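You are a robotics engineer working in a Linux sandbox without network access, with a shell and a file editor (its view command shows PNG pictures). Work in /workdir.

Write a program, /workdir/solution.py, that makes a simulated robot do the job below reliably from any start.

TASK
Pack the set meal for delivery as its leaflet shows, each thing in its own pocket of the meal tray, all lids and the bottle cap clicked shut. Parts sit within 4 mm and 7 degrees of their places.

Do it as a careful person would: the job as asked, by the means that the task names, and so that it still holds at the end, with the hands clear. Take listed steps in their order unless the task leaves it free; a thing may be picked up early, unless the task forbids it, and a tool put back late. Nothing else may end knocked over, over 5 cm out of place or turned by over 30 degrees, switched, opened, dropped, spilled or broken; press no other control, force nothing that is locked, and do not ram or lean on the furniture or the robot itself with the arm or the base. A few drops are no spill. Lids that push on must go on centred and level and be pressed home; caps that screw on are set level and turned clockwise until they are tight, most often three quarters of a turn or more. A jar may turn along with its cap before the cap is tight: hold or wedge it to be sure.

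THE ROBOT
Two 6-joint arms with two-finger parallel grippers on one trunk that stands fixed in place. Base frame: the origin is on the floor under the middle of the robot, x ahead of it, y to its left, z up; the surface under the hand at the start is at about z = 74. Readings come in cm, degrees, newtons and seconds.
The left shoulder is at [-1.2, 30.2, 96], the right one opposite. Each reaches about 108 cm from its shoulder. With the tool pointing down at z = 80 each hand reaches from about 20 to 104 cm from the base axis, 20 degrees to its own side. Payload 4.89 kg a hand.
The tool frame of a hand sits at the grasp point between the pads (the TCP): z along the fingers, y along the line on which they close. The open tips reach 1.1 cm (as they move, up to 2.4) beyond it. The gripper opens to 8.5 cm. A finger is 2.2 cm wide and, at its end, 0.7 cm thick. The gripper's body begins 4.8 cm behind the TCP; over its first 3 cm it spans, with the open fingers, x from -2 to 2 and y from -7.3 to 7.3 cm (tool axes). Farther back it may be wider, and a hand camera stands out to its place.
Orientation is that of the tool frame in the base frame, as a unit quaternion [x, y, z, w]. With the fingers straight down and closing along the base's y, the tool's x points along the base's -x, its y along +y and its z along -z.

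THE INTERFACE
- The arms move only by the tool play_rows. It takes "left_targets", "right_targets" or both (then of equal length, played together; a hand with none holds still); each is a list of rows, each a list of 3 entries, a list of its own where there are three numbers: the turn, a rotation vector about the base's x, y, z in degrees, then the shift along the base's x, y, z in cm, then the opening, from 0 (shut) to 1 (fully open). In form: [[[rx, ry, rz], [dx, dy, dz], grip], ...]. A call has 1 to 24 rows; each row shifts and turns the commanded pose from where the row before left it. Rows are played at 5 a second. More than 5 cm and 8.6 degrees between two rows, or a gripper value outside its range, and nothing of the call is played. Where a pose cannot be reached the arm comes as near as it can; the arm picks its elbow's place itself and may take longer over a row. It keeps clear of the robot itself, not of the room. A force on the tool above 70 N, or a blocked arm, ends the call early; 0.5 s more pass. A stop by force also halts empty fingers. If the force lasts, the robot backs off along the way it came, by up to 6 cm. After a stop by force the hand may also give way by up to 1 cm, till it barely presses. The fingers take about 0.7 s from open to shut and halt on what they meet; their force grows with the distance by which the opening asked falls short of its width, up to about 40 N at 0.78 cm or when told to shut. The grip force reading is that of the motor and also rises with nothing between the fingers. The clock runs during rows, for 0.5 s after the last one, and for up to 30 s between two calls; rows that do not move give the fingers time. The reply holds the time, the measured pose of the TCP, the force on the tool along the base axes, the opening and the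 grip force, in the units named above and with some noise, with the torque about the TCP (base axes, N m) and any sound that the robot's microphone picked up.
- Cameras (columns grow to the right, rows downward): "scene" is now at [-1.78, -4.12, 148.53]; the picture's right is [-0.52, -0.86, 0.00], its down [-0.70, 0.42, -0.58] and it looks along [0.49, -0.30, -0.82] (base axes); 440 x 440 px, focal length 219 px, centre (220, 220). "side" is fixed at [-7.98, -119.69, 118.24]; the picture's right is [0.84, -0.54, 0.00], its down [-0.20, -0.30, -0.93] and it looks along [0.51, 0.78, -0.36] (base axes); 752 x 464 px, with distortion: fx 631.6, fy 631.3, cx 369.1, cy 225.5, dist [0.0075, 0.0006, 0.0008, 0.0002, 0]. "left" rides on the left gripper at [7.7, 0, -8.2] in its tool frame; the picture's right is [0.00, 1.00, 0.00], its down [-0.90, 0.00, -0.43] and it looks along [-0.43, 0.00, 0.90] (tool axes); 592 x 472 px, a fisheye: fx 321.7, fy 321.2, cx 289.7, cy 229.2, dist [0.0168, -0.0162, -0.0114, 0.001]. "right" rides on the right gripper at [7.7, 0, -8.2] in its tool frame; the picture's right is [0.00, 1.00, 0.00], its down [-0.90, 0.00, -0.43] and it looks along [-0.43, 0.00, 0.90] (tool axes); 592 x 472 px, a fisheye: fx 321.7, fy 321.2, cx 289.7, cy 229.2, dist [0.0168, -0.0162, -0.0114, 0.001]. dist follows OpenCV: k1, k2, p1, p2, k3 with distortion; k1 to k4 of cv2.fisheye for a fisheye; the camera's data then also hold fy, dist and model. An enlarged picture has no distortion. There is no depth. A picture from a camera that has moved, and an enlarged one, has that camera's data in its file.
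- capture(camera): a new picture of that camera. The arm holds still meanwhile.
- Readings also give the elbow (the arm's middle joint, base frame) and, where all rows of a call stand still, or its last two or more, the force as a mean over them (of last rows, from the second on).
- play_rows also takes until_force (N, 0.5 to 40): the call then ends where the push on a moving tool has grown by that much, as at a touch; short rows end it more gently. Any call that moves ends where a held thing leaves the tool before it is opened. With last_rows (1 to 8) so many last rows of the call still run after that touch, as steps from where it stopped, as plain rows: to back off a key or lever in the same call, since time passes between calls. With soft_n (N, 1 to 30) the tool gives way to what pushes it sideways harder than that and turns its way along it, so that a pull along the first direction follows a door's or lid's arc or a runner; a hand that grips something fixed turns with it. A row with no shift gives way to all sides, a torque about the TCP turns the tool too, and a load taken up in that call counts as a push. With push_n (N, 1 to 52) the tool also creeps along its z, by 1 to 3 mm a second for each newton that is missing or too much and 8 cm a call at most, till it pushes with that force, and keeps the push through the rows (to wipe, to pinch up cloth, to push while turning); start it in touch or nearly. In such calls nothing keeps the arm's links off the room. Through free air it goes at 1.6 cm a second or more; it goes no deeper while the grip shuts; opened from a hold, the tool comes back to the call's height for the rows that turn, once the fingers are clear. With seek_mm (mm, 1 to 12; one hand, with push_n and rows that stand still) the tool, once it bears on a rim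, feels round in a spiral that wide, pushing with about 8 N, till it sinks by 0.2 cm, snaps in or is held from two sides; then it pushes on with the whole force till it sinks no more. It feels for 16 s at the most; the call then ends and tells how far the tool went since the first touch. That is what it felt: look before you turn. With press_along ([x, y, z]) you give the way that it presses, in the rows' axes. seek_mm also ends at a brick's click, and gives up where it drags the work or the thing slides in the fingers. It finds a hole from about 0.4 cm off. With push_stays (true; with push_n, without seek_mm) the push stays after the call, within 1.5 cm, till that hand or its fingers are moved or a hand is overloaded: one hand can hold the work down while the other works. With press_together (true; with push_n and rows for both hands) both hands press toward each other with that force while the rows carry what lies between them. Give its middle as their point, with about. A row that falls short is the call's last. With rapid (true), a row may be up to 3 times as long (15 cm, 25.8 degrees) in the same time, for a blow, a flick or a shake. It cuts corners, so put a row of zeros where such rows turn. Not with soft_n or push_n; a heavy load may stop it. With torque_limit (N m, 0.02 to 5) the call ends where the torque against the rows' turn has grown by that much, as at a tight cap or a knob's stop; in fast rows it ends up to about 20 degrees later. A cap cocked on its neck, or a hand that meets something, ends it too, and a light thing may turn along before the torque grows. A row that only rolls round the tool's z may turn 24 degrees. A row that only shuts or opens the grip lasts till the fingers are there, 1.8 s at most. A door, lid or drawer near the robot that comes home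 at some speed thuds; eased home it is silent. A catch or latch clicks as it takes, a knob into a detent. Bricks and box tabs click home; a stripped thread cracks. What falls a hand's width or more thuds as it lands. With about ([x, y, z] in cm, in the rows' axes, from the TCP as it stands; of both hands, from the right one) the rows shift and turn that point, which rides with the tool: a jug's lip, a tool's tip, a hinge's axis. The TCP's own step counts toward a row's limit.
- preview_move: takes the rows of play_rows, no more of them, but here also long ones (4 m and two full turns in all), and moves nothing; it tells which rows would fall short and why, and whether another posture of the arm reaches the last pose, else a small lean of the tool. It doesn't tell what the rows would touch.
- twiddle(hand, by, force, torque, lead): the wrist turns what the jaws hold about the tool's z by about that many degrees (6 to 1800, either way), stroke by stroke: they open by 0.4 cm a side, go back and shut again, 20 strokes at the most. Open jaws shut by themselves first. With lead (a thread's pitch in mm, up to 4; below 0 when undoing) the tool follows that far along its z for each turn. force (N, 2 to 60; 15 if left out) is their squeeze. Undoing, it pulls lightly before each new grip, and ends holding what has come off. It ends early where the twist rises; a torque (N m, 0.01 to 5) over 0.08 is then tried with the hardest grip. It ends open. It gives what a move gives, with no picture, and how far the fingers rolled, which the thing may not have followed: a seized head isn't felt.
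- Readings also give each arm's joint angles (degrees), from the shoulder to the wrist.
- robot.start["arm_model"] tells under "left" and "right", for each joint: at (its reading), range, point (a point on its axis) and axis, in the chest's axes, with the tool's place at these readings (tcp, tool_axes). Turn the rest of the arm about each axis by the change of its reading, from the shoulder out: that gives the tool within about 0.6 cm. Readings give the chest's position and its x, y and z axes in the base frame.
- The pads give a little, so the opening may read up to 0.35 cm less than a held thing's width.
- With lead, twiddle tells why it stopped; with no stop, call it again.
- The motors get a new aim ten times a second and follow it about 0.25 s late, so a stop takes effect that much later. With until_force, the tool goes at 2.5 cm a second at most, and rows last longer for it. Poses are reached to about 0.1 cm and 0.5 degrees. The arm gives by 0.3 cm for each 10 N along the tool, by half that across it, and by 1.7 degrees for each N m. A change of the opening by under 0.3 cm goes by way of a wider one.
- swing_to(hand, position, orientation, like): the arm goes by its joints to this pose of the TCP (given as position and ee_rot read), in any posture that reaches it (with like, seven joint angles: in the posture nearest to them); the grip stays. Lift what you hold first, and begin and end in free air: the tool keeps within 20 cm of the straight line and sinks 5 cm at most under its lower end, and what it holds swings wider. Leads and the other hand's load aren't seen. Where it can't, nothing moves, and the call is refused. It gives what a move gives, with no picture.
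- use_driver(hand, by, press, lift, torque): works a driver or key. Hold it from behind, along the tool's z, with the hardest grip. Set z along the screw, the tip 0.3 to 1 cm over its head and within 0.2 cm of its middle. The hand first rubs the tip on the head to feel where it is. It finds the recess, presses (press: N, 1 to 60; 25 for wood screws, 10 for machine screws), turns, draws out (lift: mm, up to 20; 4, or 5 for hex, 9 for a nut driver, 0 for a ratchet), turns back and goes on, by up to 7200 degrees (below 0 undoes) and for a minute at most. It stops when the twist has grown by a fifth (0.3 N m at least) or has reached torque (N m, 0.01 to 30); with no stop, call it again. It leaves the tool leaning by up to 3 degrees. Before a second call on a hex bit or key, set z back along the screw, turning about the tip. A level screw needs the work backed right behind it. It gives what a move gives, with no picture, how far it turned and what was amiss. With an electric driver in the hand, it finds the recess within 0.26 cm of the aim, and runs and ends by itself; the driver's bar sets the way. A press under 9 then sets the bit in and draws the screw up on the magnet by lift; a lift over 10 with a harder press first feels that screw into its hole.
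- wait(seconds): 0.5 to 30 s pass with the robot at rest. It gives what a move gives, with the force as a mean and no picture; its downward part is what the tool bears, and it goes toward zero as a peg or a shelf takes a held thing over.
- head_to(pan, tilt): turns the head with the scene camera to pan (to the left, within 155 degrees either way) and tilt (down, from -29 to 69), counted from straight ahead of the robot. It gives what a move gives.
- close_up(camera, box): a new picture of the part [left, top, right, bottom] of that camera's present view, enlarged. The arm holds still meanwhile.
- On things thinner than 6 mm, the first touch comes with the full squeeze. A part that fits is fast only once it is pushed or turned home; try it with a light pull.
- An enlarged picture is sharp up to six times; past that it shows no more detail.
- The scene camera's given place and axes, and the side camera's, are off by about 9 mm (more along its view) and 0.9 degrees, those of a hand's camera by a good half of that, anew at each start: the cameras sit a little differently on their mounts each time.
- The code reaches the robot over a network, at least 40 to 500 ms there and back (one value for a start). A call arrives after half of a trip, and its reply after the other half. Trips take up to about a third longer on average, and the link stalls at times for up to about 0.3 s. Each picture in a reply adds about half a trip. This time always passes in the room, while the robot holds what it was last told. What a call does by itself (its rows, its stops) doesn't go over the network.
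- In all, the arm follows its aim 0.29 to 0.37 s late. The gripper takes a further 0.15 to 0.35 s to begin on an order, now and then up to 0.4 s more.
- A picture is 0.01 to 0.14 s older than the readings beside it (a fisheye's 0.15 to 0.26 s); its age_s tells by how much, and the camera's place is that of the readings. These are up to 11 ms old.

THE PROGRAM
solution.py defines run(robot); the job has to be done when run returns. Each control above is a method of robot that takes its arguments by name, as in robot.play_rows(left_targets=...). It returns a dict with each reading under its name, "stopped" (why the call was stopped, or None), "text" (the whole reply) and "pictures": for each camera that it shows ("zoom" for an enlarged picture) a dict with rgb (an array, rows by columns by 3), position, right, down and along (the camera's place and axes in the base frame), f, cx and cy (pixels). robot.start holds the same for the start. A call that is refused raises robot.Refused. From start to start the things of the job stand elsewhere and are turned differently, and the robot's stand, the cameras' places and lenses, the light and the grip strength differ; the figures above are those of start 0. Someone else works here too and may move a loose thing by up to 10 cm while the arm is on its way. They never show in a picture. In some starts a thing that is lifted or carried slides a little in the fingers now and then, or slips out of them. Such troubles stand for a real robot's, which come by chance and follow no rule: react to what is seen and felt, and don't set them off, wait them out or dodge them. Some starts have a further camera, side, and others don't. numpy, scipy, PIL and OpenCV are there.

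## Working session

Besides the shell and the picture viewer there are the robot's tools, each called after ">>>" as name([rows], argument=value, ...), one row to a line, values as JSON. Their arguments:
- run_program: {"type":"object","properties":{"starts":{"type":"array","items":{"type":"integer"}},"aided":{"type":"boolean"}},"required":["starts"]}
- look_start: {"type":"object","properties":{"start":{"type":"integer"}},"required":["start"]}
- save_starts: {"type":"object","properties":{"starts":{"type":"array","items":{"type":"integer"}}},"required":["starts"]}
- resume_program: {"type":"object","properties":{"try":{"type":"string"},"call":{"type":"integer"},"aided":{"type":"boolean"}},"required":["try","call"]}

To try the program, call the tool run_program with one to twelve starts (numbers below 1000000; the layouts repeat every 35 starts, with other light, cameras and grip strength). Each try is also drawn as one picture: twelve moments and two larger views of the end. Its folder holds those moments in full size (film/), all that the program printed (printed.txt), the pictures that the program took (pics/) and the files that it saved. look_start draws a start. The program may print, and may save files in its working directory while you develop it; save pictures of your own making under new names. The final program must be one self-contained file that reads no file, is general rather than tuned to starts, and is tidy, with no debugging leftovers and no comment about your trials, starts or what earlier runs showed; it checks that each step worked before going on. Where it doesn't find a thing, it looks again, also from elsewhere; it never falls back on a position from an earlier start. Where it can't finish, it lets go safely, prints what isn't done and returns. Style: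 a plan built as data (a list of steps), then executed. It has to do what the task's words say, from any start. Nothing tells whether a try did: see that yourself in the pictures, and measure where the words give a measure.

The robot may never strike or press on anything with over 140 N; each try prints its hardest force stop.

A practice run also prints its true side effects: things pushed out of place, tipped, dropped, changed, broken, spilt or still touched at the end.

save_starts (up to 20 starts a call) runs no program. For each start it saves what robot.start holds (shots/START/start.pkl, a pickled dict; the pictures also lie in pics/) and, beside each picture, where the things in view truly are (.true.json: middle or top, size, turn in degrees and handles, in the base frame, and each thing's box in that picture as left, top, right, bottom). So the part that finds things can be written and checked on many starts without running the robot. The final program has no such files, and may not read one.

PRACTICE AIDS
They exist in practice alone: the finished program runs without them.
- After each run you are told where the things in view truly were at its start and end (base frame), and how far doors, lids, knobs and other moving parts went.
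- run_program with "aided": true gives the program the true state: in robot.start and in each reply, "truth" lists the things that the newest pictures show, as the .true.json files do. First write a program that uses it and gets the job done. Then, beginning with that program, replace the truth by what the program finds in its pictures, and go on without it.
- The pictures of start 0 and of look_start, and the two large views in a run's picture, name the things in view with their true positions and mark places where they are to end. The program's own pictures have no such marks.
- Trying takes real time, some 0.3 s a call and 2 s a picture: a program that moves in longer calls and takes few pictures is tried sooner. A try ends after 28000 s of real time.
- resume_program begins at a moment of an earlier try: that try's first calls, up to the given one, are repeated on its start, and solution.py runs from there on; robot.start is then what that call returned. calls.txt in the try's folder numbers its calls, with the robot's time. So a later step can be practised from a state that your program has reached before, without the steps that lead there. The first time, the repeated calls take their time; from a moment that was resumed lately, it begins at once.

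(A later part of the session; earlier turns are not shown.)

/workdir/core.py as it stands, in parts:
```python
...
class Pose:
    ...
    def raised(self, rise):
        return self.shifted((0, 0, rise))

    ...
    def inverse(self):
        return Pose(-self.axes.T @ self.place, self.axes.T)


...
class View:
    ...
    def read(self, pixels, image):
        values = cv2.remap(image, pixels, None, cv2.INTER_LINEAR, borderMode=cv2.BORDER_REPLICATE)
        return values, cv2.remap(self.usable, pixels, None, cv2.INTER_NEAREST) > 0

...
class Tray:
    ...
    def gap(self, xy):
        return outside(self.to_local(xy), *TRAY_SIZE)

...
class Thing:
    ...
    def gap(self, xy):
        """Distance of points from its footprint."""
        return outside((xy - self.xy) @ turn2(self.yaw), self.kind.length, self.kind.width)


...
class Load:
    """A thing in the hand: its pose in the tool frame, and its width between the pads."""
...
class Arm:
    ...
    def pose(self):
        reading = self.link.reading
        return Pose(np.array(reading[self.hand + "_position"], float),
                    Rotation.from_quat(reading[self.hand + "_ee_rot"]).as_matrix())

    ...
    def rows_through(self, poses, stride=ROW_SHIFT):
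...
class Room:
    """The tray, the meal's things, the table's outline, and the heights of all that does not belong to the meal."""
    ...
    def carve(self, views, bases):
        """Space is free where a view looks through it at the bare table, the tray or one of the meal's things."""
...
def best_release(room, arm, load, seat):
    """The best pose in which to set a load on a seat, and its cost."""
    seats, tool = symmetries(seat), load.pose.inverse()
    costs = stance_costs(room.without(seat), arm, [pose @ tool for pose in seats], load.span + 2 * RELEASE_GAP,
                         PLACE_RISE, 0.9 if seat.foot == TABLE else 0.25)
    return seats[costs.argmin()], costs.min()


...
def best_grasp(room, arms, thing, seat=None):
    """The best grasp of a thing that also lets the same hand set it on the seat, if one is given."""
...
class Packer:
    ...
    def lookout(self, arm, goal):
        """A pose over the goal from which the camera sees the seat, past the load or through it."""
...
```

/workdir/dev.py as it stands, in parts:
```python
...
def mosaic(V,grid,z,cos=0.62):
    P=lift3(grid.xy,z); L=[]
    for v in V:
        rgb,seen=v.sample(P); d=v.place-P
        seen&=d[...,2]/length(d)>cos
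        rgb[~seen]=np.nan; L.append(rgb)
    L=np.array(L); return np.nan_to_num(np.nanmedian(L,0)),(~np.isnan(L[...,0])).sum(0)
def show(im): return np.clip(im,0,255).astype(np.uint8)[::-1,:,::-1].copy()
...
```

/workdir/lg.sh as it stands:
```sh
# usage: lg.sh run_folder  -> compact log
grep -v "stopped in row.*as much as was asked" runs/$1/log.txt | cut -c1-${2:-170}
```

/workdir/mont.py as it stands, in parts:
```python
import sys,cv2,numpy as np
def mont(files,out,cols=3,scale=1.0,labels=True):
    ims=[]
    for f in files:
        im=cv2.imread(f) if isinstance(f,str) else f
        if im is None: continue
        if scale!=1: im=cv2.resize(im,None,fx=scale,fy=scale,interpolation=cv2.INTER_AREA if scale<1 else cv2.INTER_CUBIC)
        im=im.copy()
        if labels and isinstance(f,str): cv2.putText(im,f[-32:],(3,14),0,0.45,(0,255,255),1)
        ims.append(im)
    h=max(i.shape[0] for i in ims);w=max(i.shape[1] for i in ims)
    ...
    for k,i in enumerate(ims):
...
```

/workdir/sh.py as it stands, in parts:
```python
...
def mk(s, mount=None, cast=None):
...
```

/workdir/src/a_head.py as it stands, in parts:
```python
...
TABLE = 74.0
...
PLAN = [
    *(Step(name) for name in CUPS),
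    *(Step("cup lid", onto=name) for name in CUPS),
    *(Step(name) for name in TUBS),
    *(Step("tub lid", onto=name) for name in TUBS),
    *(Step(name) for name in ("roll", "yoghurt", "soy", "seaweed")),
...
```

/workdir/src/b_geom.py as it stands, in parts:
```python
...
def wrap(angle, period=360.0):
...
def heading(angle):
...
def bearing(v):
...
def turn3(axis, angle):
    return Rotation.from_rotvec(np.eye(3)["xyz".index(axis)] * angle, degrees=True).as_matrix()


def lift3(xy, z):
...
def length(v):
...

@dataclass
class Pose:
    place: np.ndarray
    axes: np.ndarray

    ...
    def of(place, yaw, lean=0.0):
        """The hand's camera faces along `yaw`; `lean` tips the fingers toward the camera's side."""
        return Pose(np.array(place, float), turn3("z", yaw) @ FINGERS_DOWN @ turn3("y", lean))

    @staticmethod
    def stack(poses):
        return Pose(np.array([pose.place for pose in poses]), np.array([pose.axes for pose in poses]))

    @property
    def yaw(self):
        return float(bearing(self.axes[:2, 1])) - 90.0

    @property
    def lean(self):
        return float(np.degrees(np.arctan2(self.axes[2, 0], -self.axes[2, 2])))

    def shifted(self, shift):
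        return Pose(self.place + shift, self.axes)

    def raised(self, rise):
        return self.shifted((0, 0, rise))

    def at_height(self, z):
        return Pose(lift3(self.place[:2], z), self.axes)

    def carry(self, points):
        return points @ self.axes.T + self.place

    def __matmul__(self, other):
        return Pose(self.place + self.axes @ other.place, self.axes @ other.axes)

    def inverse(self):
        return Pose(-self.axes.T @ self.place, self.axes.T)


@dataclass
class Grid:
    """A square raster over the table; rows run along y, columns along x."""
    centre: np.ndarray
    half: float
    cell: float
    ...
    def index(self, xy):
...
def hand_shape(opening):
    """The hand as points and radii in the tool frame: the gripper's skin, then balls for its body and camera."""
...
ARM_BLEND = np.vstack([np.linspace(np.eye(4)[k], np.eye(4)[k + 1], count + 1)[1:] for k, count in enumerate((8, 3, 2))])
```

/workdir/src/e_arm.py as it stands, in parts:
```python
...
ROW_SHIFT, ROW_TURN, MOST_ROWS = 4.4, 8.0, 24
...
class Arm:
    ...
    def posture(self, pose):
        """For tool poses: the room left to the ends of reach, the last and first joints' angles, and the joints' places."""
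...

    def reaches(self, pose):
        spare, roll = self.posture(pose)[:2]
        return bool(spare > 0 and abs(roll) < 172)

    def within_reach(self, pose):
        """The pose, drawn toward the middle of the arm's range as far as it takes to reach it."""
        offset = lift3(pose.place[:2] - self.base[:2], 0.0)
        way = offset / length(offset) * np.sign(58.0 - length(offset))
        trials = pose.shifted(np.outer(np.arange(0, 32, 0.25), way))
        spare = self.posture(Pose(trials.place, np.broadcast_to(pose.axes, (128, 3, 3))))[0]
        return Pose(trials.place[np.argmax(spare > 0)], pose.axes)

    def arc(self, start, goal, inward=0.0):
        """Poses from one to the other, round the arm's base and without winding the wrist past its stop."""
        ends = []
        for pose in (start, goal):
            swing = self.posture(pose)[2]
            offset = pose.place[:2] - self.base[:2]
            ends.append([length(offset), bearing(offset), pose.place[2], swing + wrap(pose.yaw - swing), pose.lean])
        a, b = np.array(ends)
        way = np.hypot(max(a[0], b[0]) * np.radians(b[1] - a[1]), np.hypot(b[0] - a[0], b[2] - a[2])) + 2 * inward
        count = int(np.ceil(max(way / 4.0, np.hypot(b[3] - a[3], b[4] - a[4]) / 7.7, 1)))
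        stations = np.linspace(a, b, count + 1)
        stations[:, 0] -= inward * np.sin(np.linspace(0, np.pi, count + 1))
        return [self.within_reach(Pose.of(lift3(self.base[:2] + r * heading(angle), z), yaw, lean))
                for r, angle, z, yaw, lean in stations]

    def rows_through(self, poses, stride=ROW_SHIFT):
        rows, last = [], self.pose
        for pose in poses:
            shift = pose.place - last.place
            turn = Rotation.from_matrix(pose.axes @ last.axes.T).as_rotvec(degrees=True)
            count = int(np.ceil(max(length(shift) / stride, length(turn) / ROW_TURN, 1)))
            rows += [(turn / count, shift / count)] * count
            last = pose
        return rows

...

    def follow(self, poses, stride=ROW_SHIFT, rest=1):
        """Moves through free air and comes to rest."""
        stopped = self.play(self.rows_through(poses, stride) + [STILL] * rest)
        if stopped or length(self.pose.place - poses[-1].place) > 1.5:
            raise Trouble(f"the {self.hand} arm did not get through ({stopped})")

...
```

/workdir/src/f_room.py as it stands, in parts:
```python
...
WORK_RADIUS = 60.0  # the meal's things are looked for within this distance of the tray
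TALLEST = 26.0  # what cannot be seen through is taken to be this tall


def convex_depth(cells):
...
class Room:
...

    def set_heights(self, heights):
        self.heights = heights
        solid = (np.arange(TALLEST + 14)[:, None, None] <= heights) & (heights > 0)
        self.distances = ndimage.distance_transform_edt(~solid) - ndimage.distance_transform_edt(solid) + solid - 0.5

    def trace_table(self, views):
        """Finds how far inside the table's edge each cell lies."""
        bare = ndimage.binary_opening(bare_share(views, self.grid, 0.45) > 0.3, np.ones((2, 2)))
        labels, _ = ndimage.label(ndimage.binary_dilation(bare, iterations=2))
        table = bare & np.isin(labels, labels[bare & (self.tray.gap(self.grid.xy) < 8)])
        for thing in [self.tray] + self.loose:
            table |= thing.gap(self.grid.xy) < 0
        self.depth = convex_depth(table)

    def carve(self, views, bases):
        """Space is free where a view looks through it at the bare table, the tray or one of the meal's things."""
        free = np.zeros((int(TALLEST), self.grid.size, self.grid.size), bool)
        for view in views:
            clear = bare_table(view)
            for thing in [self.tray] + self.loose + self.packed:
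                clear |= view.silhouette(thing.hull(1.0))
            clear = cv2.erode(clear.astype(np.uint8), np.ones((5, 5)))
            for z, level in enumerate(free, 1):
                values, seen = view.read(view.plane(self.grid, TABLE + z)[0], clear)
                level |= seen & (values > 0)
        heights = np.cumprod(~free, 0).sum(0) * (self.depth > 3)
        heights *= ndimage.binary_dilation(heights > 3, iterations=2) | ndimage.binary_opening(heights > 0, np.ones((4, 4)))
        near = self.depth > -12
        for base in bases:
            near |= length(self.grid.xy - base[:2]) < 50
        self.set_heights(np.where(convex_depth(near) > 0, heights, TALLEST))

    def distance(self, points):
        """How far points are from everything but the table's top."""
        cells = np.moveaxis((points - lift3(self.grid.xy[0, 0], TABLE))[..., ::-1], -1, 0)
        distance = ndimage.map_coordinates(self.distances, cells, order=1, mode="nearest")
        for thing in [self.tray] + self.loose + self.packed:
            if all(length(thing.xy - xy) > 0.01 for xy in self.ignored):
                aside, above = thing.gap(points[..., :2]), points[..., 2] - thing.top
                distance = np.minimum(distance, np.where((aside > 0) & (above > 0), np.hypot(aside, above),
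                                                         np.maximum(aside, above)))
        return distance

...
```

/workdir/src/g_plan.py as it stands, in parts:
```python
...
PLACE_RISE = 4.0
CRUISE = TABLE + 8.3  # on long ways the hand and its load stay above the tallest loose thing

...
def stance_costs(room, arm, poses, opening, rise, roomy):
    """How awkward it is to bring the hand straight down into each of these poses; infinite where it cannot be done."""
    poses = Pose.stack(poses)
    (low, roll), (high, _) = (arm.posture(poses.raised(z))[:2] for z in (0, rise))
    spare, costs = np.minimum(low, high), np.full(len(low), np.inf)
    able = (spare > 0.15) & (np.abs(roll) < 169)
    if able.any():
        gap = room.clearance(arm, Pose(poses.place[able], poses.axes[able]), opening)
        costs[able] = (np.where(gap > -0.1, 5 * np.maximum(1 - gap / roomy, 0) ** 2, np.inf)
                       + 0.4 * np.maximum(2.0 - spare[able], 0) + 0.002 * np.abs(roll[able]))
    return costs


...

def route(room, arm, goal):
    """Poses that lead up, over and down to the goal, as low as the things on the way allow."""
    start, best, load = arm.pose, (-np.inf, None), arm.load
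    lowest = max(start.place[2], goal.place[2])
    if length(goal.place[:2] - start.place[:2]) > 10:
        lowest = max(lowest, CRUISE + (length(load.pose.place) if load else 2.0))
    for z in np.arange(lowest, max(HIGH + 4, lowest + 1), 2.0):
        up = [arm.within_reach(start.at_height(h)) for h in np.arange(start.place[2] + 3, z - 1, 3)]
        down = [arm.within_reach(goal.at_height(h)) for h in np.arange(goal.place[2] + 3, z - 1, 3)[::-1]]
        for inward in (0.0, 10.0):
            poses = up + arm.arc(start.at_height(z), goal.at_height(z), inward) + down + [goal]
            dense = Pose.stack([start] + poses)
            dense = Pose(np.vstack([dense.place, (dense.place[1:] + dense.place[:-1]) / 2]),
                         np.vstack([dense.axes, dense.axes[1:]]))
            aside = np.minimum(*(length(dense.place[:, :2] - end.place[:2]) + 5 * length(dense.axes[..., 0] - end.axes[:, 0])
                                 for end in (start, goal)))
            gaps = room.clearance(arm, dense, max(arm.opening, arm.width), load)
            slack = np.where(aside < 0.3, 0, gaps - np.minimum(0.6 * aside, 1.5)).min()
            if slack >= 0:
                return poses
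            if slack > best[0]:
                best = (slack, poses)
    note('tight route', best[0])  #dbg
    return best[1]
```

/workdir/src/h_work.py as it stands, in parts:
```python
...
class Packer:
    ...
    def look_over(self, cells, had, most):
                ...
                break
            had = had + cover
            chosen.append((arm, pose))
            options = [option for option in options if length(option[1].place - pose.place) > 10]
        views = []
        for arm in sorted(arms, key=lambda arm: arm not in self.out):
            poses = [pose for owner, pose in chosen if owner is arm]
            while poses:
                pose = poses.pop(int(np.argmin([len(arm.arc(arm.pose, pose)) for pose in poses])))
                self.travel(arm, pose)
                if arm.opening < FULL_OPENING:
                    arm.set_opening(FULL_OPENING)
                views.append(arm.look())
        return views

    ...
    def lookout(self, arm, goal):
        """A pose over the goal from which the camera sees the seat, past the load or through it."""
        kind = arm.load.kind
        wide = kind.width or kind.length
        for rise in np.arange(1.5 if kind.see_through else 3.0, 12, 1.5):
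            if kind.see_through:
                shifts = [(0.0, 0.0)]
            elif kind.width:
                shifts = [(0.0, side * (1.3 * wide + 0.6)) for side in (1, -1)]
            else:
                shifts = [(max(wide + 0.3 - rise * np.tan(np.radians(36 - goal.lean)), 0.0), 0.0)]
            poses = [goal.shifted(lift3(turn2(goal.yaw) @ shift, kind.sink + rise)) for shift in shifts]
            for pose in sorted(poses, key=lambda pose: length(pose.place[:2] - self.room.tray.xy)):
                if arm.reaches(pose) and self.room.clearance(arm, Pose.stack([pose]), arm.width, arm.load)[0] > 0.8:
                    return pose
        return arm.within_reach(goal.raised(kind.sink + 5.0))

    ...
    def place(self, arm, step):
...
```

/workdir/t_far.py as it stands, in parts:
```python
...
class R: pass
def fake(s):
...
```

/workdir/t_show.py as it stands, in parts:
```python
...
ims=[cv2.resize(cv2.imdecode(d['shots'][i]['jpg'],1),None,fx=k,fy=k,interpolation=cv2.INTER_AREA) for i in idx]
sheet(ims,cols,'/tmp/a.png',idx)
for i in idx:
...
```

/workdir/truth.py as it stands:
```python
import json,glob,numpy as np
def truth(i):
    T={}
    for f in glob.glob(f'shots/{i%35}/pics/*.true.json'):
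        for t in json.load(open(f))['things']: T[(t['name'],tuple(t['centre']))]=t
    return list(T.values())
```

View /workdir/start0/pics/000_side.png

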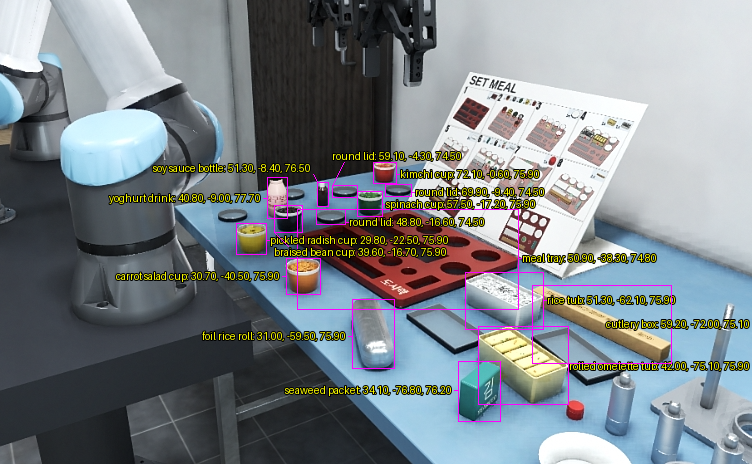

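```bash
cd /workdir && sh lg.sh 014_start1 220 | tail -32 | head -14; grep -n -B3 -A3 '!!' runs/014_start16/log.txt | cut -c1-200 | head -70; tail -8 runs/014_start1/calls.txt | cut -c1-300; cat runs/014_start1/printed.txt | tail -20 | cut -c1-400
```

```text
  File "solution.py", line 984, in follow
    stopped = self.play(self.rows_through(poses, stride) + [STILL] * rest)
  File "solution.py", line 977, in play
    raise Slipped(f"the {name} slipped out of the fingers")
<run_path>.Slipped: the omelette slipped out of the fingers

During handling of the above exception, another exception occurred:

Traceback (most recent call last):
  File "solution.py", line 1651, in run
    _run(robot)
    ~~~~^^^^^^^
  File "solution.py", line 1602, in run
    packer.carry_out(step)
104-  pick #50 [ 86.37 -15.85] [-0.02  0.01] -1.2 fit 0.6 | truth [-0.17 -0.05] 0.2 tilt 0 z 74.0
105-  gripped 5.23 5.2 [-0.06 -0.05  0.24] [ 0.    0.03 -0.05]
106-     > 431.7 stopped in row 8 (right hand): the held thing left the tool []
107:!! the rice slipped out of the fingers [73.71 -6.56 86.09]
108-spotted [('cutlery', [102.9, -11.1], 0.93), ('yoghurt', [61.6, 45.6], 0.92), ('omelette', [90.4, -30.9], 0.87), ('cap', [83.1, -39.1], 0.86), ('roll', [73.1, -31.4], 0.83), ('soy', [57.1, 27.9], 0
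109-== rice into its pocket  right lean 0 turn -180 [0.   0.   3.85] cost 1.11 t 451.6
110-  pick #54 [ 84.84 -15.99] [ 0.38 -0.68] 1.14 fit 0.48 | truth [ 0.36 -0.71] -0.1 tilt 0 z 74.0
--
165-  pick #71 [61.75 45.67] [0.11 0.03] 0.0 fit 0.63 | truth [0.05 0.03]  tilt 0 z 74.0
166-  gripped 3.77 3.8 [ 0.12 -0.01  0.21] [-0.04 -0.01 -0.02]
167-     > 616.9 stopped in row 14 (left hand): the held thing left the tool []
168:!! the yoghurt slipped out of the fingers [61.19 27.33 87.73]
169-spotted [('cutlery', [102.9, -11.1], 0.93), ('cap', [83.1, -39.1], 0.86), ('soy', [57.1, 27.9], 0.78), ('seaweed', [87.4, -42.4], 0.6), ('yoghurt', [60.7, 35.8], 0.92)] lacking []
170-== yoghurt into its pocket  left lean 0 turn 10 [0.   0.   5.47] cost 0.56 t 630.1
171-  pick #75 [60.81 35.73] [ 0.12 -0.1 ] 0.0 fit 0.62 | truth [-0.01 -0.03]  tilt 0 z 74.0
--
192-      truth held [0.08 0.04 0.54] tilt 1
193-  tray [0.15 0.02] 0.09 0.98 100
194-  set down at [ 83.1 -34.1] 0.0
195:!! the seaweed cannot be put in place as it is held
196-== seaweed into its pocket  right lean 0 turn 0 [0.   0.   4.39] cost 0.85 t 717.0
197-  pick #83 [ 83.01 -33.7 ] [-0.09  0.4 ] -4.83 fit 0.29 
198-  gripped 2.21 2.2 [ 0.04 -0.05  0.28] [-0.05  0.03 -0.03]
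--
235-  lowered [ 0.02 -0.06  0.43] yaw -0.00 F [0.5 0.7 1.5] T [-0.03, -0.03, 0.01] clicks 7
236-  pressed [ 0.01 -0.06  0.43] yaw -0.00 F [-0.4  1.1  1.2] T [-0.01, -0.06, 0.02] clicks 7
237-  set down at [ 77.1 -22.1] 0.0
238:!! the seaweed would not go home
239-== seaweed into its pocket  right lean 0 turn 0 [0.   0.   4.39] cost 0.82 t 795.6
240-  pick #91 [ 77.33 -21.95] [0.23 0.15] -2.49 fit 0.55 | truth [-0.13 -0.05] 0.5 tilt 0 z 74.0
241-  gripped 2.21 2.2 [0.   0.05 0.08] [ 0.01 -0.02 -0.12]
--
260-  gripped 2.45 2.4 [-0.12  0.22  1.55] [ 0.07 -0.08 -0.13]
261-  set down at [ 93.1 -10.1] 30.0
262-     > 852.2 stopped in row 8 (right hand): the held thing left the tool []
263:!! the cutlery slipped out of the fingers [ 95.34 -11.14  86.06]
264-spotted [('cutlery', [100.3, -10.1], 0.95)] lacking []
265-== cutlery into its pocket  right lean 30 turn -180 [-0.6   0.    3.91] cost 5.02 t 885.2
266-  pick #101 [100.37 -10.25] [ 0.03 -0.11] -0.04 fit 0.66 | truth [-0.07 -0.05] 0.0 tilt 0 z 74.0
243 457.8 s capture
244 458.9 s play_rows
245 459.8 s play_rows
246 462.0 s play_rows
247 462.9 s play_rows
248 465.0 s play_rows
249 466.9 s play_rows
250 468.1 s play_rows
       ~~~~~~~~~~~~~~^^^^^^^^^^^^^^^^^^^^^^^^^^^^^^^^^^^^^^^^^^^^^^^^^^^^^^^
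  File "solution.py", line 1351, in look_over
    self.travel(arm, pose)
    ~~~~~~~~~~~^^^^^^^^^^^
  File "solution.py", line 1299, in travel
    arm.follow(route(self.room, arm, goal), rest=2)
    ~~~~~~~~~~^^^^^^^^^^^^^^^^^^^^^^^^^^^^^^^^^^^^^
  File "solution.py", line 986, in follow
    raise Trouble(f"the {self.hand} arm did not get through ({stopped})")
<run_path>.Trouble: the right arm did not get through (stopped in row 3 (right hand): the held thing left the tool; the commanded pose is now the measured one)

real 996 s cpu 28 s, 59 pictures, 191 calls troubles 2
```

View /workdir/runs/014_start1/film.png

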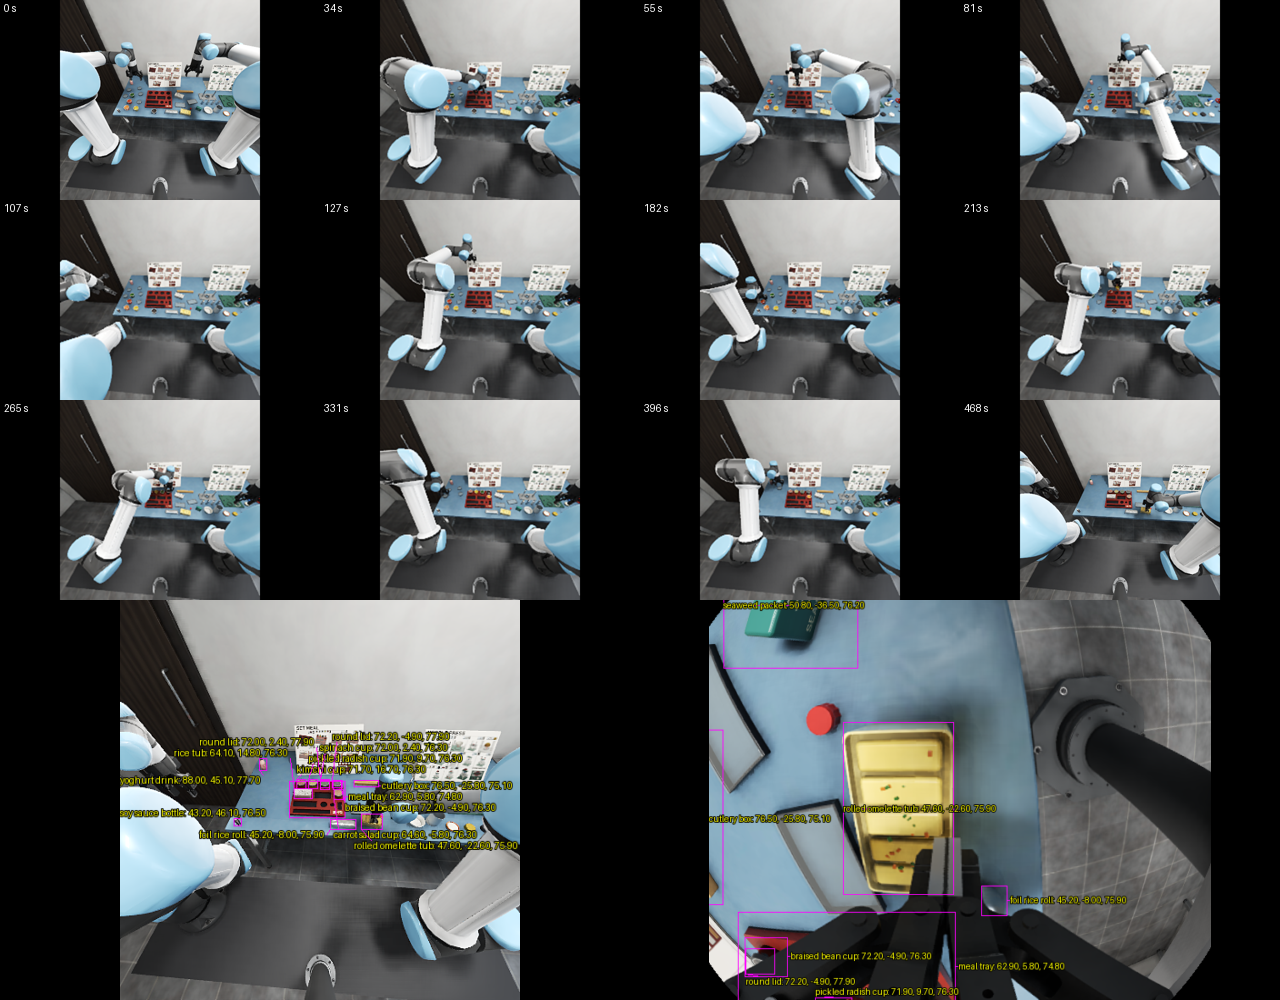

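```bash
cd /workdir && cp -r src old/src_ctx4 && python - <<'EOF'
import re
def sub(path, old, new, count=1):
    s=open(path).read()
    assert old in s, (path, old[:60])
    open(path,'w').write(s.replace(old,new,count))
def between(path, a, b, new):
    s=open(path).read()
    i=s.index(a); j=s.index(b,i) if b else len(s)
    open(path,'w').write(s[:i]+new+s[j:])

sub('src/b_geom.py','''    return Rotation.from_rotvec(np.eye(3)["xyz".index(axis)] * angle, degrees=True).as_matrix()
''','''    vectors = np.outer(angle, np.eye(3)["xyz".index(axis)])
    return Rotation.from_rotvec(vectors, degrees=True).as_matrix().reshape(*np.shape(angle), 3, 3)
''')
sub('src/b_geom.py','''@dataclass
class Pose:
    place''','''@dataclass
class Pose:
    """A place and the axes of a frame, or arrays of them."""
    place''')
sub('src/b_geom.py','''        return Pose(lift3(self.place[:2], z), self.axes)
''','''        return Pose(lift3(self.place[..., :2], z), self.axes)

    def __getitem__(self, index):
        return Pose(self.place[index], self.axes[index])
''')

between('src/e_arm.py','    def within_reach','    def rows_through','''    def within_reach(self, pose):
        """The pose, drawn toward the middle of the arm's range as far as it takes to reach it."""
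        offset = lift3(pose.place[..., :2] - self.base[:2], 0.0)
        way = offset * (np.sign(58.0 - length(offset)) / length(offset))[..., None]
        for _ in range(20):
            spare = self.posture(pose)[0]
            if np.all(spare > 0):
                break
            pose = pose.shifted(way * np.where(spare > 0, 0, np.minimum(0.1 - spare, 4.0))[..., None])
        return pose

    def polar(self, pose):
        """Radius and bearing from the arm's base, the yaw that does not wind the wrist past its stop, and the lean."""
        offset, swing = pose.place[:2] - self.base[:2], self.posture(pose)[2]
        return np.array([length(offset), bearing(offset), swing + wrap(pose.yaw - swing), pose.lean])

    def strides(self, goal, stride):
        """How many rows the way to a pose takes."""
        a, b = self.polar(self.pose), self.polar(goal)
        way = np.hypot(max(a[0], b[0]) * np.radians(b[1] - a[1]), b[0] - a[0])
        return int(np.ceil(max(way / stride, length(b[2:] - a[2:]) / 7.5, 1)))

    def arcs(self, goal, stride, bends):
        """Level ways to a pose round the arm's base, one for each (bow, swerve) by which it is bent aside."""
        start, share = self.pose, np.linspace(0, 1, self.strides(goal, stride) + 1)
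        radius, angle, yaw, lean = np.linspace(self.polar(start), self.polar(goal), len(share)).T
        aside = np.multiply.outer(bends @ np.sin(np.pi * np.outer((1, 2), share)),
                                  heading(bearing(goal.place - start.place) + 90))
        offset = radius[:, None] * heading(angle) + aside
        return Pose.of(lift3(self.base[:2] + offset, goal.place[2]), yaw + bearing(offset) - angle, lean)

''')
sub('src/e_arm.py','''    def follow(self, poses, stride=ROW_SHIFT, rest=1):''','''    def follow(self, poses, stride=ROW_SHIFT, rest=1):''')

between('src/f_room.py','    def set_heights','    def trace_table','''    def set_heights(self, heights):
        """Specks among the heights may be shadows: they are passed over on the way, but forbid no grasp."""
        self.heights = heights
        heights = heights * (ndimage.binary_dilation(heights > 3, iterations=2) | ndimage.binary_opening(heights, np.ones((4, 4))))
        solid = (np.arange(TALLEST + 14)[:, None, None] <= heights) & (heights > 0)
        self.distances = ndimage.distance_transform_edt(~solid) - ndimage.distance_transform_edt(solid) + solid - 0.5

''')
sub('src/f_room.py','''        heights *= ndimage.binary_dilation(heights > 3, iterations=2) | ndimage.binary_opening(heights > 0, np.ones((4, 4)))
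''','')
between('src/f_room.py','    def distance(',None,'''    @property
    def solids(self):
        return [thing for thing in [self.tray] + self.loose + self.packed
                if all(length(thing.xy - xy) > 0.01 for xy in self.ignored)]

    def distance(self, points):
        """How far points are from everything but the table's top."""
        cells = np.moveaxis((points - lift3(self.grid.xy[0, 0], TABLE))[..., ::-1], -1, 0)
        distance = ndimage.map_coordinates(self.distances, cells, order=1, mode="nearest")
        for thing in self.solids:
            aside, above = thing.gap(points[..., :2]), points[..., 2] - thing.top
            distance = np.minimum(distance, np.where((aside > 0) & (above > 0), np.hypot(aside, above), np.maximum(aside, above)))
        return distance

    def clearance(self, arm, poses, opening, load=None):
        """For each tool pose, the least gap left by the hand, the arm and the load."""
        points, radii = arm.body(poses, opening, load)
        over_table = points[..., 2] - TABLE + np.where(radii > 0, 0.0, 1.0)
        return (np.minimum(self.distance(points), over_table) - radii).min(-1)

    def passing_heights(self, arm, poses):
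        """For each tool pose, the least height at which the hand, the arm and the load pass over everything."""
        points, radii = arm.body(poses, max(arm.opening, arm.width), arm.load)
        skyline, rise = TABLE + self.heights.astype(np.float32), -np.inf
        for thing in self.solids:
            skyline = np.maximum(skyline, (thing.gap(self.grid.xy) < 0.4) * np.float32(thing.top))
        for radius in np.unique(radii):
            reach, part = radius + PASS_ASIDE, points[..., radii == radius, :]
            widened = cv2.dilate(skyline, (length(Grid(np.zeros(2), reach, 1.0).xy) <= reach).astype(np.uint8))
            rise = np.maximum(rise, (widened[self.grid.index(part[..., :2])] + radius - part[..., 2]).max(-1))
        return poses.place[..., 2] + rise + PASS_ABOVE
''')
sub('src/f_room.py','''TALLEST = 26.0  # what cannot be seen through is taken to be this tall
''','''TALLEST = 26.0  # what cannot be seen through is taken to be this tall
PASS_ASIDE, PASS_ABOVE = 2.3, 1.2  # the gaps kept on the way
''')
sub('src/e_arm.py','''    def reaches(self, pose):''','''    def body(self, poses, opening, load):
        """The hand, the load and the arm at these tool poses, as points with their radii."""
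        points, radii = hand_shape(round(opening, 1))
        if load:
            corners = load.pose.carry(load.kind.corners())
            points, radii = np.vstack([points, corners]), np.r_[radii, np.zeros(len(corners))]
        points = poses.place[..., None, :] + points @ poses.axes.swapaxes(-1, -2)
        return np.concatenate([points, ARM_BLEND @ self.posture(poses)[3]], -2), np.r_[radii, np.full(len(ARM_BLEND), 6.0)]

    def reaches(self, pose):''')

between('src/g_plan.py','def route(',None,'''def route(room, arm, goal):
    """Poses that lead over all that is on the way to the goal. A load goes slowly, over the table and as low as it can."""
    start, load = arm.pose, arm.load
    far = length(goal.place[:2] - start.place[:2])
    bows, swerves = ((0, 0.1, -0.1, 0.2, -0.2, 0.33, -0.33), (0, 0.12, -0.12)) if load else ((0, 0.15, -0.15), (0,))
    ways = arm.arcs(goal, 2.0 if load else 3.5, min(far, 50) * np.array([(bow, swerve) for bow in bows for swerve in swerves]))
    if load:
        heights = np.maximum(*(end.place[2] - 0.7 * length(ways.place[..., :2] - end.place[:2]) for end in (start, goal)))
    else:
        heights = max(start.place[2], goal.place[2], CRUISE * (far > 10))
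    for _ in range(3):
        passing = room.passing_heights(arm, arm.within_reach(ways.at_height(heights)))
        heights = np.maximum(heights, ndimage.maximum_filter1d(passing, 3))
    ways = arm.within_reach(ways.at_height(ndimage.grey_closing(heights, (1, 4), mode="nearest")))
    heights, tolls = ways.place[..., 2], 1.0
    if load:
        tolls = 1 + 0.6 * (heights - heights.min()) + 3 * np.clip(5 - room.depth[room.grid.index(ways.place[..., :2])], 0, 8)
    steps = length(np.diff(ways.place, axis=1, prepend=ways.place[:, :1]))
    way = ways[(steps * tolls).sum(1).argmin()]
    up, down = ([arm.within_reach(end.at_height(z)) for z in np.arange(end.place[2] + 2, top - 1, 2 if load else 4)]
                for end, top in ((start, way.place[0, 2]), (goal, way.place[-1, 2])))
    return up + list(way) + down[::-1] + [goal]
''')
sub('src/g_plan.py','''CRUISE = TABLE + 8.3  # on long ways the hand and its load stay above the tallest loose thing''','''CRUISE = TABLE + 10.7  # on long ways an empty hand stays above the tallest loose thing, wherever that stands''')
sub('src/g_plan.py','gap = room.clearance(arm, Pose(poses.place[able], poses.axes[able]), opening)','gap = room.clearance(arm, poses[able], opening)')
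sub('src/h_work.py','int(np.argmin([len(arm.arc(arm.pose, pose)) for pose in poses]))','int(np.argmin([arm.strides(pose, ROW_SHIFT) for pose in poses]))')
sub('src/h_work.py','self.room.clearance(arm, Pose.stack([pose]), arm.width, arm.load)[0] > 0.8','self.room.clearance(arm, pose, arm.width, arm.load) > 0.8')
EOF
sh build.sh; cat dev.py t_plan.py
```

```text
import pickle,glob,time,numpy as np,cv2
from core import *
from truth import truth
from mont import mont
np.set_printoptions(precision=2,suppress=True,linewidth=170)
def load(d,verbose=False):
    S=pickle.load(open(d+'/survey.pkl','rb'))
    V=[View({'pictures':{h:p}},h,Pose(pl,ax),w,S['mounts'][h]) for tag,h,p,pl,ax,w in S['shots']]
    for h in HANDS:
        W=[v for v,sh in zip(V,S['shots']) if sh[1]==h]
        if W:
            c=colour_cast(W); 
            if verbose: print(h,c)
            for v in W: v.rebalance(c)
    return V,Tray(S['tray'][0],S['tray'][1],75.6)
def mosaic(V,grid,z,cos=0.62):
    P=lift3(grid.xy,z); L=[]
    for v in V:
        rgb,seen=v.sample(P); d=v.place-P
        seen&=d[...,2]/length(d)>cos
        rgb[~seen]=np.nan; L.append(rgb)
    L=np.array(L); return np.nan_to_num(np.nanmedian(L,0)),(~np.isnan(L[...,0])).sum(0)
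def show(im): return np.clip(im,0,255).astype(np.uint8)[::-1,:,::-1].copy()
def sets():
    for d in sorted(glob.glob('runs/*/survey.pkl')):
        d=d[:-11]; yield int(d.split('start')[1]),d
from t_far import *
import sys,core
def room_of(s,d):
    V,tray=load(d); R=Room(tray); F=pickle.load(open(d+'/found.pkl','rb'))
    F=[replace(f,kind=KINDS[f.kind.name]) for f in F]
    R.loose=choose_apart(F,[KINDS[p.kind] for p in PLAN],[]); R.trace_table(V); R.carve(V,[np.array([6,42]),np.array([6,-42])])
    return R
def dry(s,R,A):
    o='%d: '%s; t0=time.time()
    for step in PLAN:
        seat=R.seat(step); T=[t for t in R.loose if t.kind is seat.kind]
        G=[g for g in (best_grasp(R,A,t,seat) for t in T) if g]
        if not G:
            G=[g for g in (best_grasp(R,A,t) for t in T) if g]
            if not G: o+='[%s UNREACHABLE] '%step.kind; R.loose.remove(T[0]); R.done.append(step); continue
            g=min(G,key=lambda g:g.cost); st=next(stopovers(R,A,g,seat),None)
            o+='[RELAY %s %s l%.0f y%.0f c%.1f -> %s] '%(step.kind,g.arm.hand[0],g.pose.lean,wrap(g.pose.yaw,180),g.cost,st and (st[0].xy.round(),st[0].yaw,round(st[1],1)))
            R.loose.remove(g.thing); R.done.append(step); continue
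        g=min(G,key=lambda g:g.cost); R.loose.remove(g.thing); R.done.append(step)
        o+='%s %s%s %.1f, '%(step.kind[:4],g.arm.hand[0],'%+.0f'%g.pose.lean if abs(g.pose.lean)>1 else '',g.cost)
    print(o,'%.0fs'%(time.time()-t0),flush=True)
if __name__=='__main__':
  for s,d in list(sets())[:9]:
    if len(sys.argv)>1 and str(s) not in sys.argv[1:]: continue
    R=room_of(s,d); A=list(fake(s).values())
    for a in A: a.calibrated=length(R.tray.xy-a.base[:2])<88
    dry(s,R,A)
```

```bash
cd /workdir && cat > t_route.py <<'EOF'
import sys, time, pickle
from sh import *
from dev import mosaic, show
from t_far import fake
np.set_printoptions(precision=1,suppress=True,linewidth=170)
def room_of(run):
    d=load(run); r=d['room']; R=Room(Tray(r['tray'][0],r['tray'][1],75.6))
    R.grid=Grid(r['centre'],76.0,1.0); R.depth=r['depth']; R.loose=[thing(t) for t in r['loose']]
    V=[mk(s,r['mounts'][s['hand']],r['casts'][s['hand']]) for s in d['shots'][:r['n']]]
    R.carve(V,[np.array([6,42]),np.array([6,-42])]); return R,V,r
def put(arm,pose,width):
    arm.link.reading=dict(arm.link.reading); rd=arm.link.reading
    rd[arm.hand+'_position']=pose.place; rd[arm.hand+'_ee_rot']=Rotation.from_matrix(pose.axes).as_quat(); rd[arm.hand+'_opening']=width
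if __name__=='__main__':
  run=sys.argv[1]; R,V,r=room_of(run); A=list(fake(int(run.split('start')[1])).values())
  for a in A: a.calibrated=r['cal'].get(a.hand)
  g=Grid(R.grid.centre,58,0.125); im=np.ascontiguousarray(np.clip(mosaic(V,g,75)[0],0,255).astype(np.uint8))
  H=R.heights[R.grid.index(g.xy)]; im[(H>0)&(H<26)&((np.indices(H.shape).sum(0)%4)==0)]=(255,0,255)
  P=Packer.__new__(Packer); P.room=R
  for step in PLAN:
    seat=R.seat(step); T=[t for t in R.loose if t.kind is seat.kind]
    G=[x for x in (best_grasp(R,A,t,seat) for t in T) if x]
    if not G: R.loose.remove(T[0]); R.done.append(step); continue
    x=min(G,key=lambda x:x.cost); a=x.arm; a.load=None; a.opening=x.opening
    t0=time.time(); w0=route(R,a,(x.thing.pose@x.pose).raised(x.rise)); t1=time.time()
    put(a,x.thing.pose@x.pose,x.span); R.loose.remove(x.thing); a.load=Load(seat.kind,x.pose.inverse(),x.span); a.opening=0
    goal=P.lookout(a,best_release(R,a,a.load,seat)[0]@x.pose)
    t2=time.time(); w=route(R,a,goal); t3=time.time()
    feet=np.array([(p@a.load.pose).place for p in w]); gaps=R.clearance(a,Pose.stack(w),x.span,a.load)
    print('%-8s %s n %d/%d rows %d t %.2f %.2f mingap %.1f'%(step.kind,a.hand[0],len(w0),len(w),len(a.rows_through(w)),t1-t0,t3-t2,gaps[1:].min()),' '.join('%.0f'%h for h in feet[:,2]-74))
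    for p,q in zip(feet,feet[1:]):
        h=np.clip((p[2]-75)/6,0,1); f=lambda p: tuple(int(v) for v in g.index(p[:2])[::-1])
        cv2.line(im,f(p),f(q),(int(255*h),int(255*(1-h)),0),2)
    put(a,goal,x.span); a.load=None; R.done.append(step)
  cv2.imwrite('/tmp/a.png',show(im))
EOF
OPENBLAS_NUM_THREADS=1 python t_route.py 014_start9 2>&1 | grep -v Warn
```

```text
  L=np.array(L); return np.nan_to_num(np.nanmedian(L,0)),(~np.isnan(L[...,0])).sum(0)
kimchi   l n 8/15 rows 15 t 0.06 0.09 mingap 1.2 2 2 2 2 2 2 2 3 3 3 3 3 3 5 5
radish   l n 7/13 rows 13 t 0.07 0.08 mingap 1.2 2 2 2 2 3 3 3 3 3 3 3 5 5
spinach  l n 9/18 rows 18 t 0.06 0.08 mingap 1.2 1 1 1 1 1 1 2 2 5 5 5 5 5 5 5 5 5 5
beans    l n 11/20 rows 20 t 0.06 0.09 mingap 1.2 2 2 2 2 2 2 2 2 2 2 2 3 5 5 8 11 11 10 8 6
carrot   r n 31/28 rows 29 t 0.07 0.10 mingap 1.2 1 1 1 1 1 1 2 2 2 2 2 2 3 4 5 5 5 5 5 5 5 5 6 13 13 12 10 8
cup lid  l n 17/19 rows 19 t 0.06 0.09 mingap 1.2 1 1 1 1 1 1 1 1 1 1 1 3 5 5 5 5 5 6 6
cup lid  l n 14/21 rows 21 t 0.06 0.09 mingap 1.2 1 1 1 1 1 1 1 2 2 2 2 2 2 3 5 5 6 6 6 6 6
cup lid  l n 7/11 rows 11 t 0.06 0.07 mingap 1.4 2 4 4 4 5 6 6 6 6 6 6
cup lid  l n 12/17 rows 17 t 0.07 0.09 mingap 1.2 2 2 2 2 2 2 2 2 2 3 5 6 6 6 6 6 6
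cup lid  l n 8/16 rows 16 t 0.06 0.09 mingap 1.2 2 4 5 5 5 6 6 6 6 6 6 6 6 6 6 6
rice     r n 14/15 rows 15 t 0.06 0.08 mingap 1.2 3 3 3 3 3 3 3 3 3 3 3 3 4 5 5
omelette r n 12/19 rows 19 t 0.06 0.08 mingap 1.2 2 2 2 2 2 2 2 2 2 3 3 3 3 3 3 3 5 5 5
tub lid  r n 15/16 rows 16 t 0.07 0.08 mingap 1.2 2 4 5 5 5 5 5 5 5 5 5 5 6 6 6 6
tub lid  r n 15/23 rows 23 t 0.07 0.09 mingap 1.2 2 3 3 1 1 1 1 1 1 3 3 3 3 3 3 3 5 6 6 6 6 6 6
roll     r n 15/15 rows 15 t 0.06 0.08 mingap 1.2 3 3 3 3 3 3 3 3 3 3 3 3 4 5 5
yoghurt  l n 20/26 rows 27 t 0.07 0.11 mingap 1.2 2 4 5 5 2 2 1 1 1 1 1 1 6 6 6 6 6 6 6 6 6 6 6 6 6 5
soy      l n 21/36 rows 36 t 0.07 0.12 mingap 1.2 1 1 1 1 1 1 1 1 1 1 1 1 1 1 1 1 1 1 1 1 1 2 4 6 6 6 6 6 6 6 8 9 9 9 7 5
seaweed  r n 12/26 rows 26 t 0.07 0.09 mingap 1.2 1 1 1 1 1 1 1 1 1 1 1 1 1 1 1 1 1 1 3 3 3 3 5 7 7 5
cap      r n 15/23 rows 23 t 0.06 0.09 mingap 1.6 1 1 1 1 1 1 1 1 1 1 1 1 1 1 3 3 4 7 9 9 9 9 8
cutlery  r n 11/17 rows 17 t 0.06 0.09 mingap 2.2 1 1 1 1 1 1 1 1 1 1 1 1 1 3 3 5 5
```

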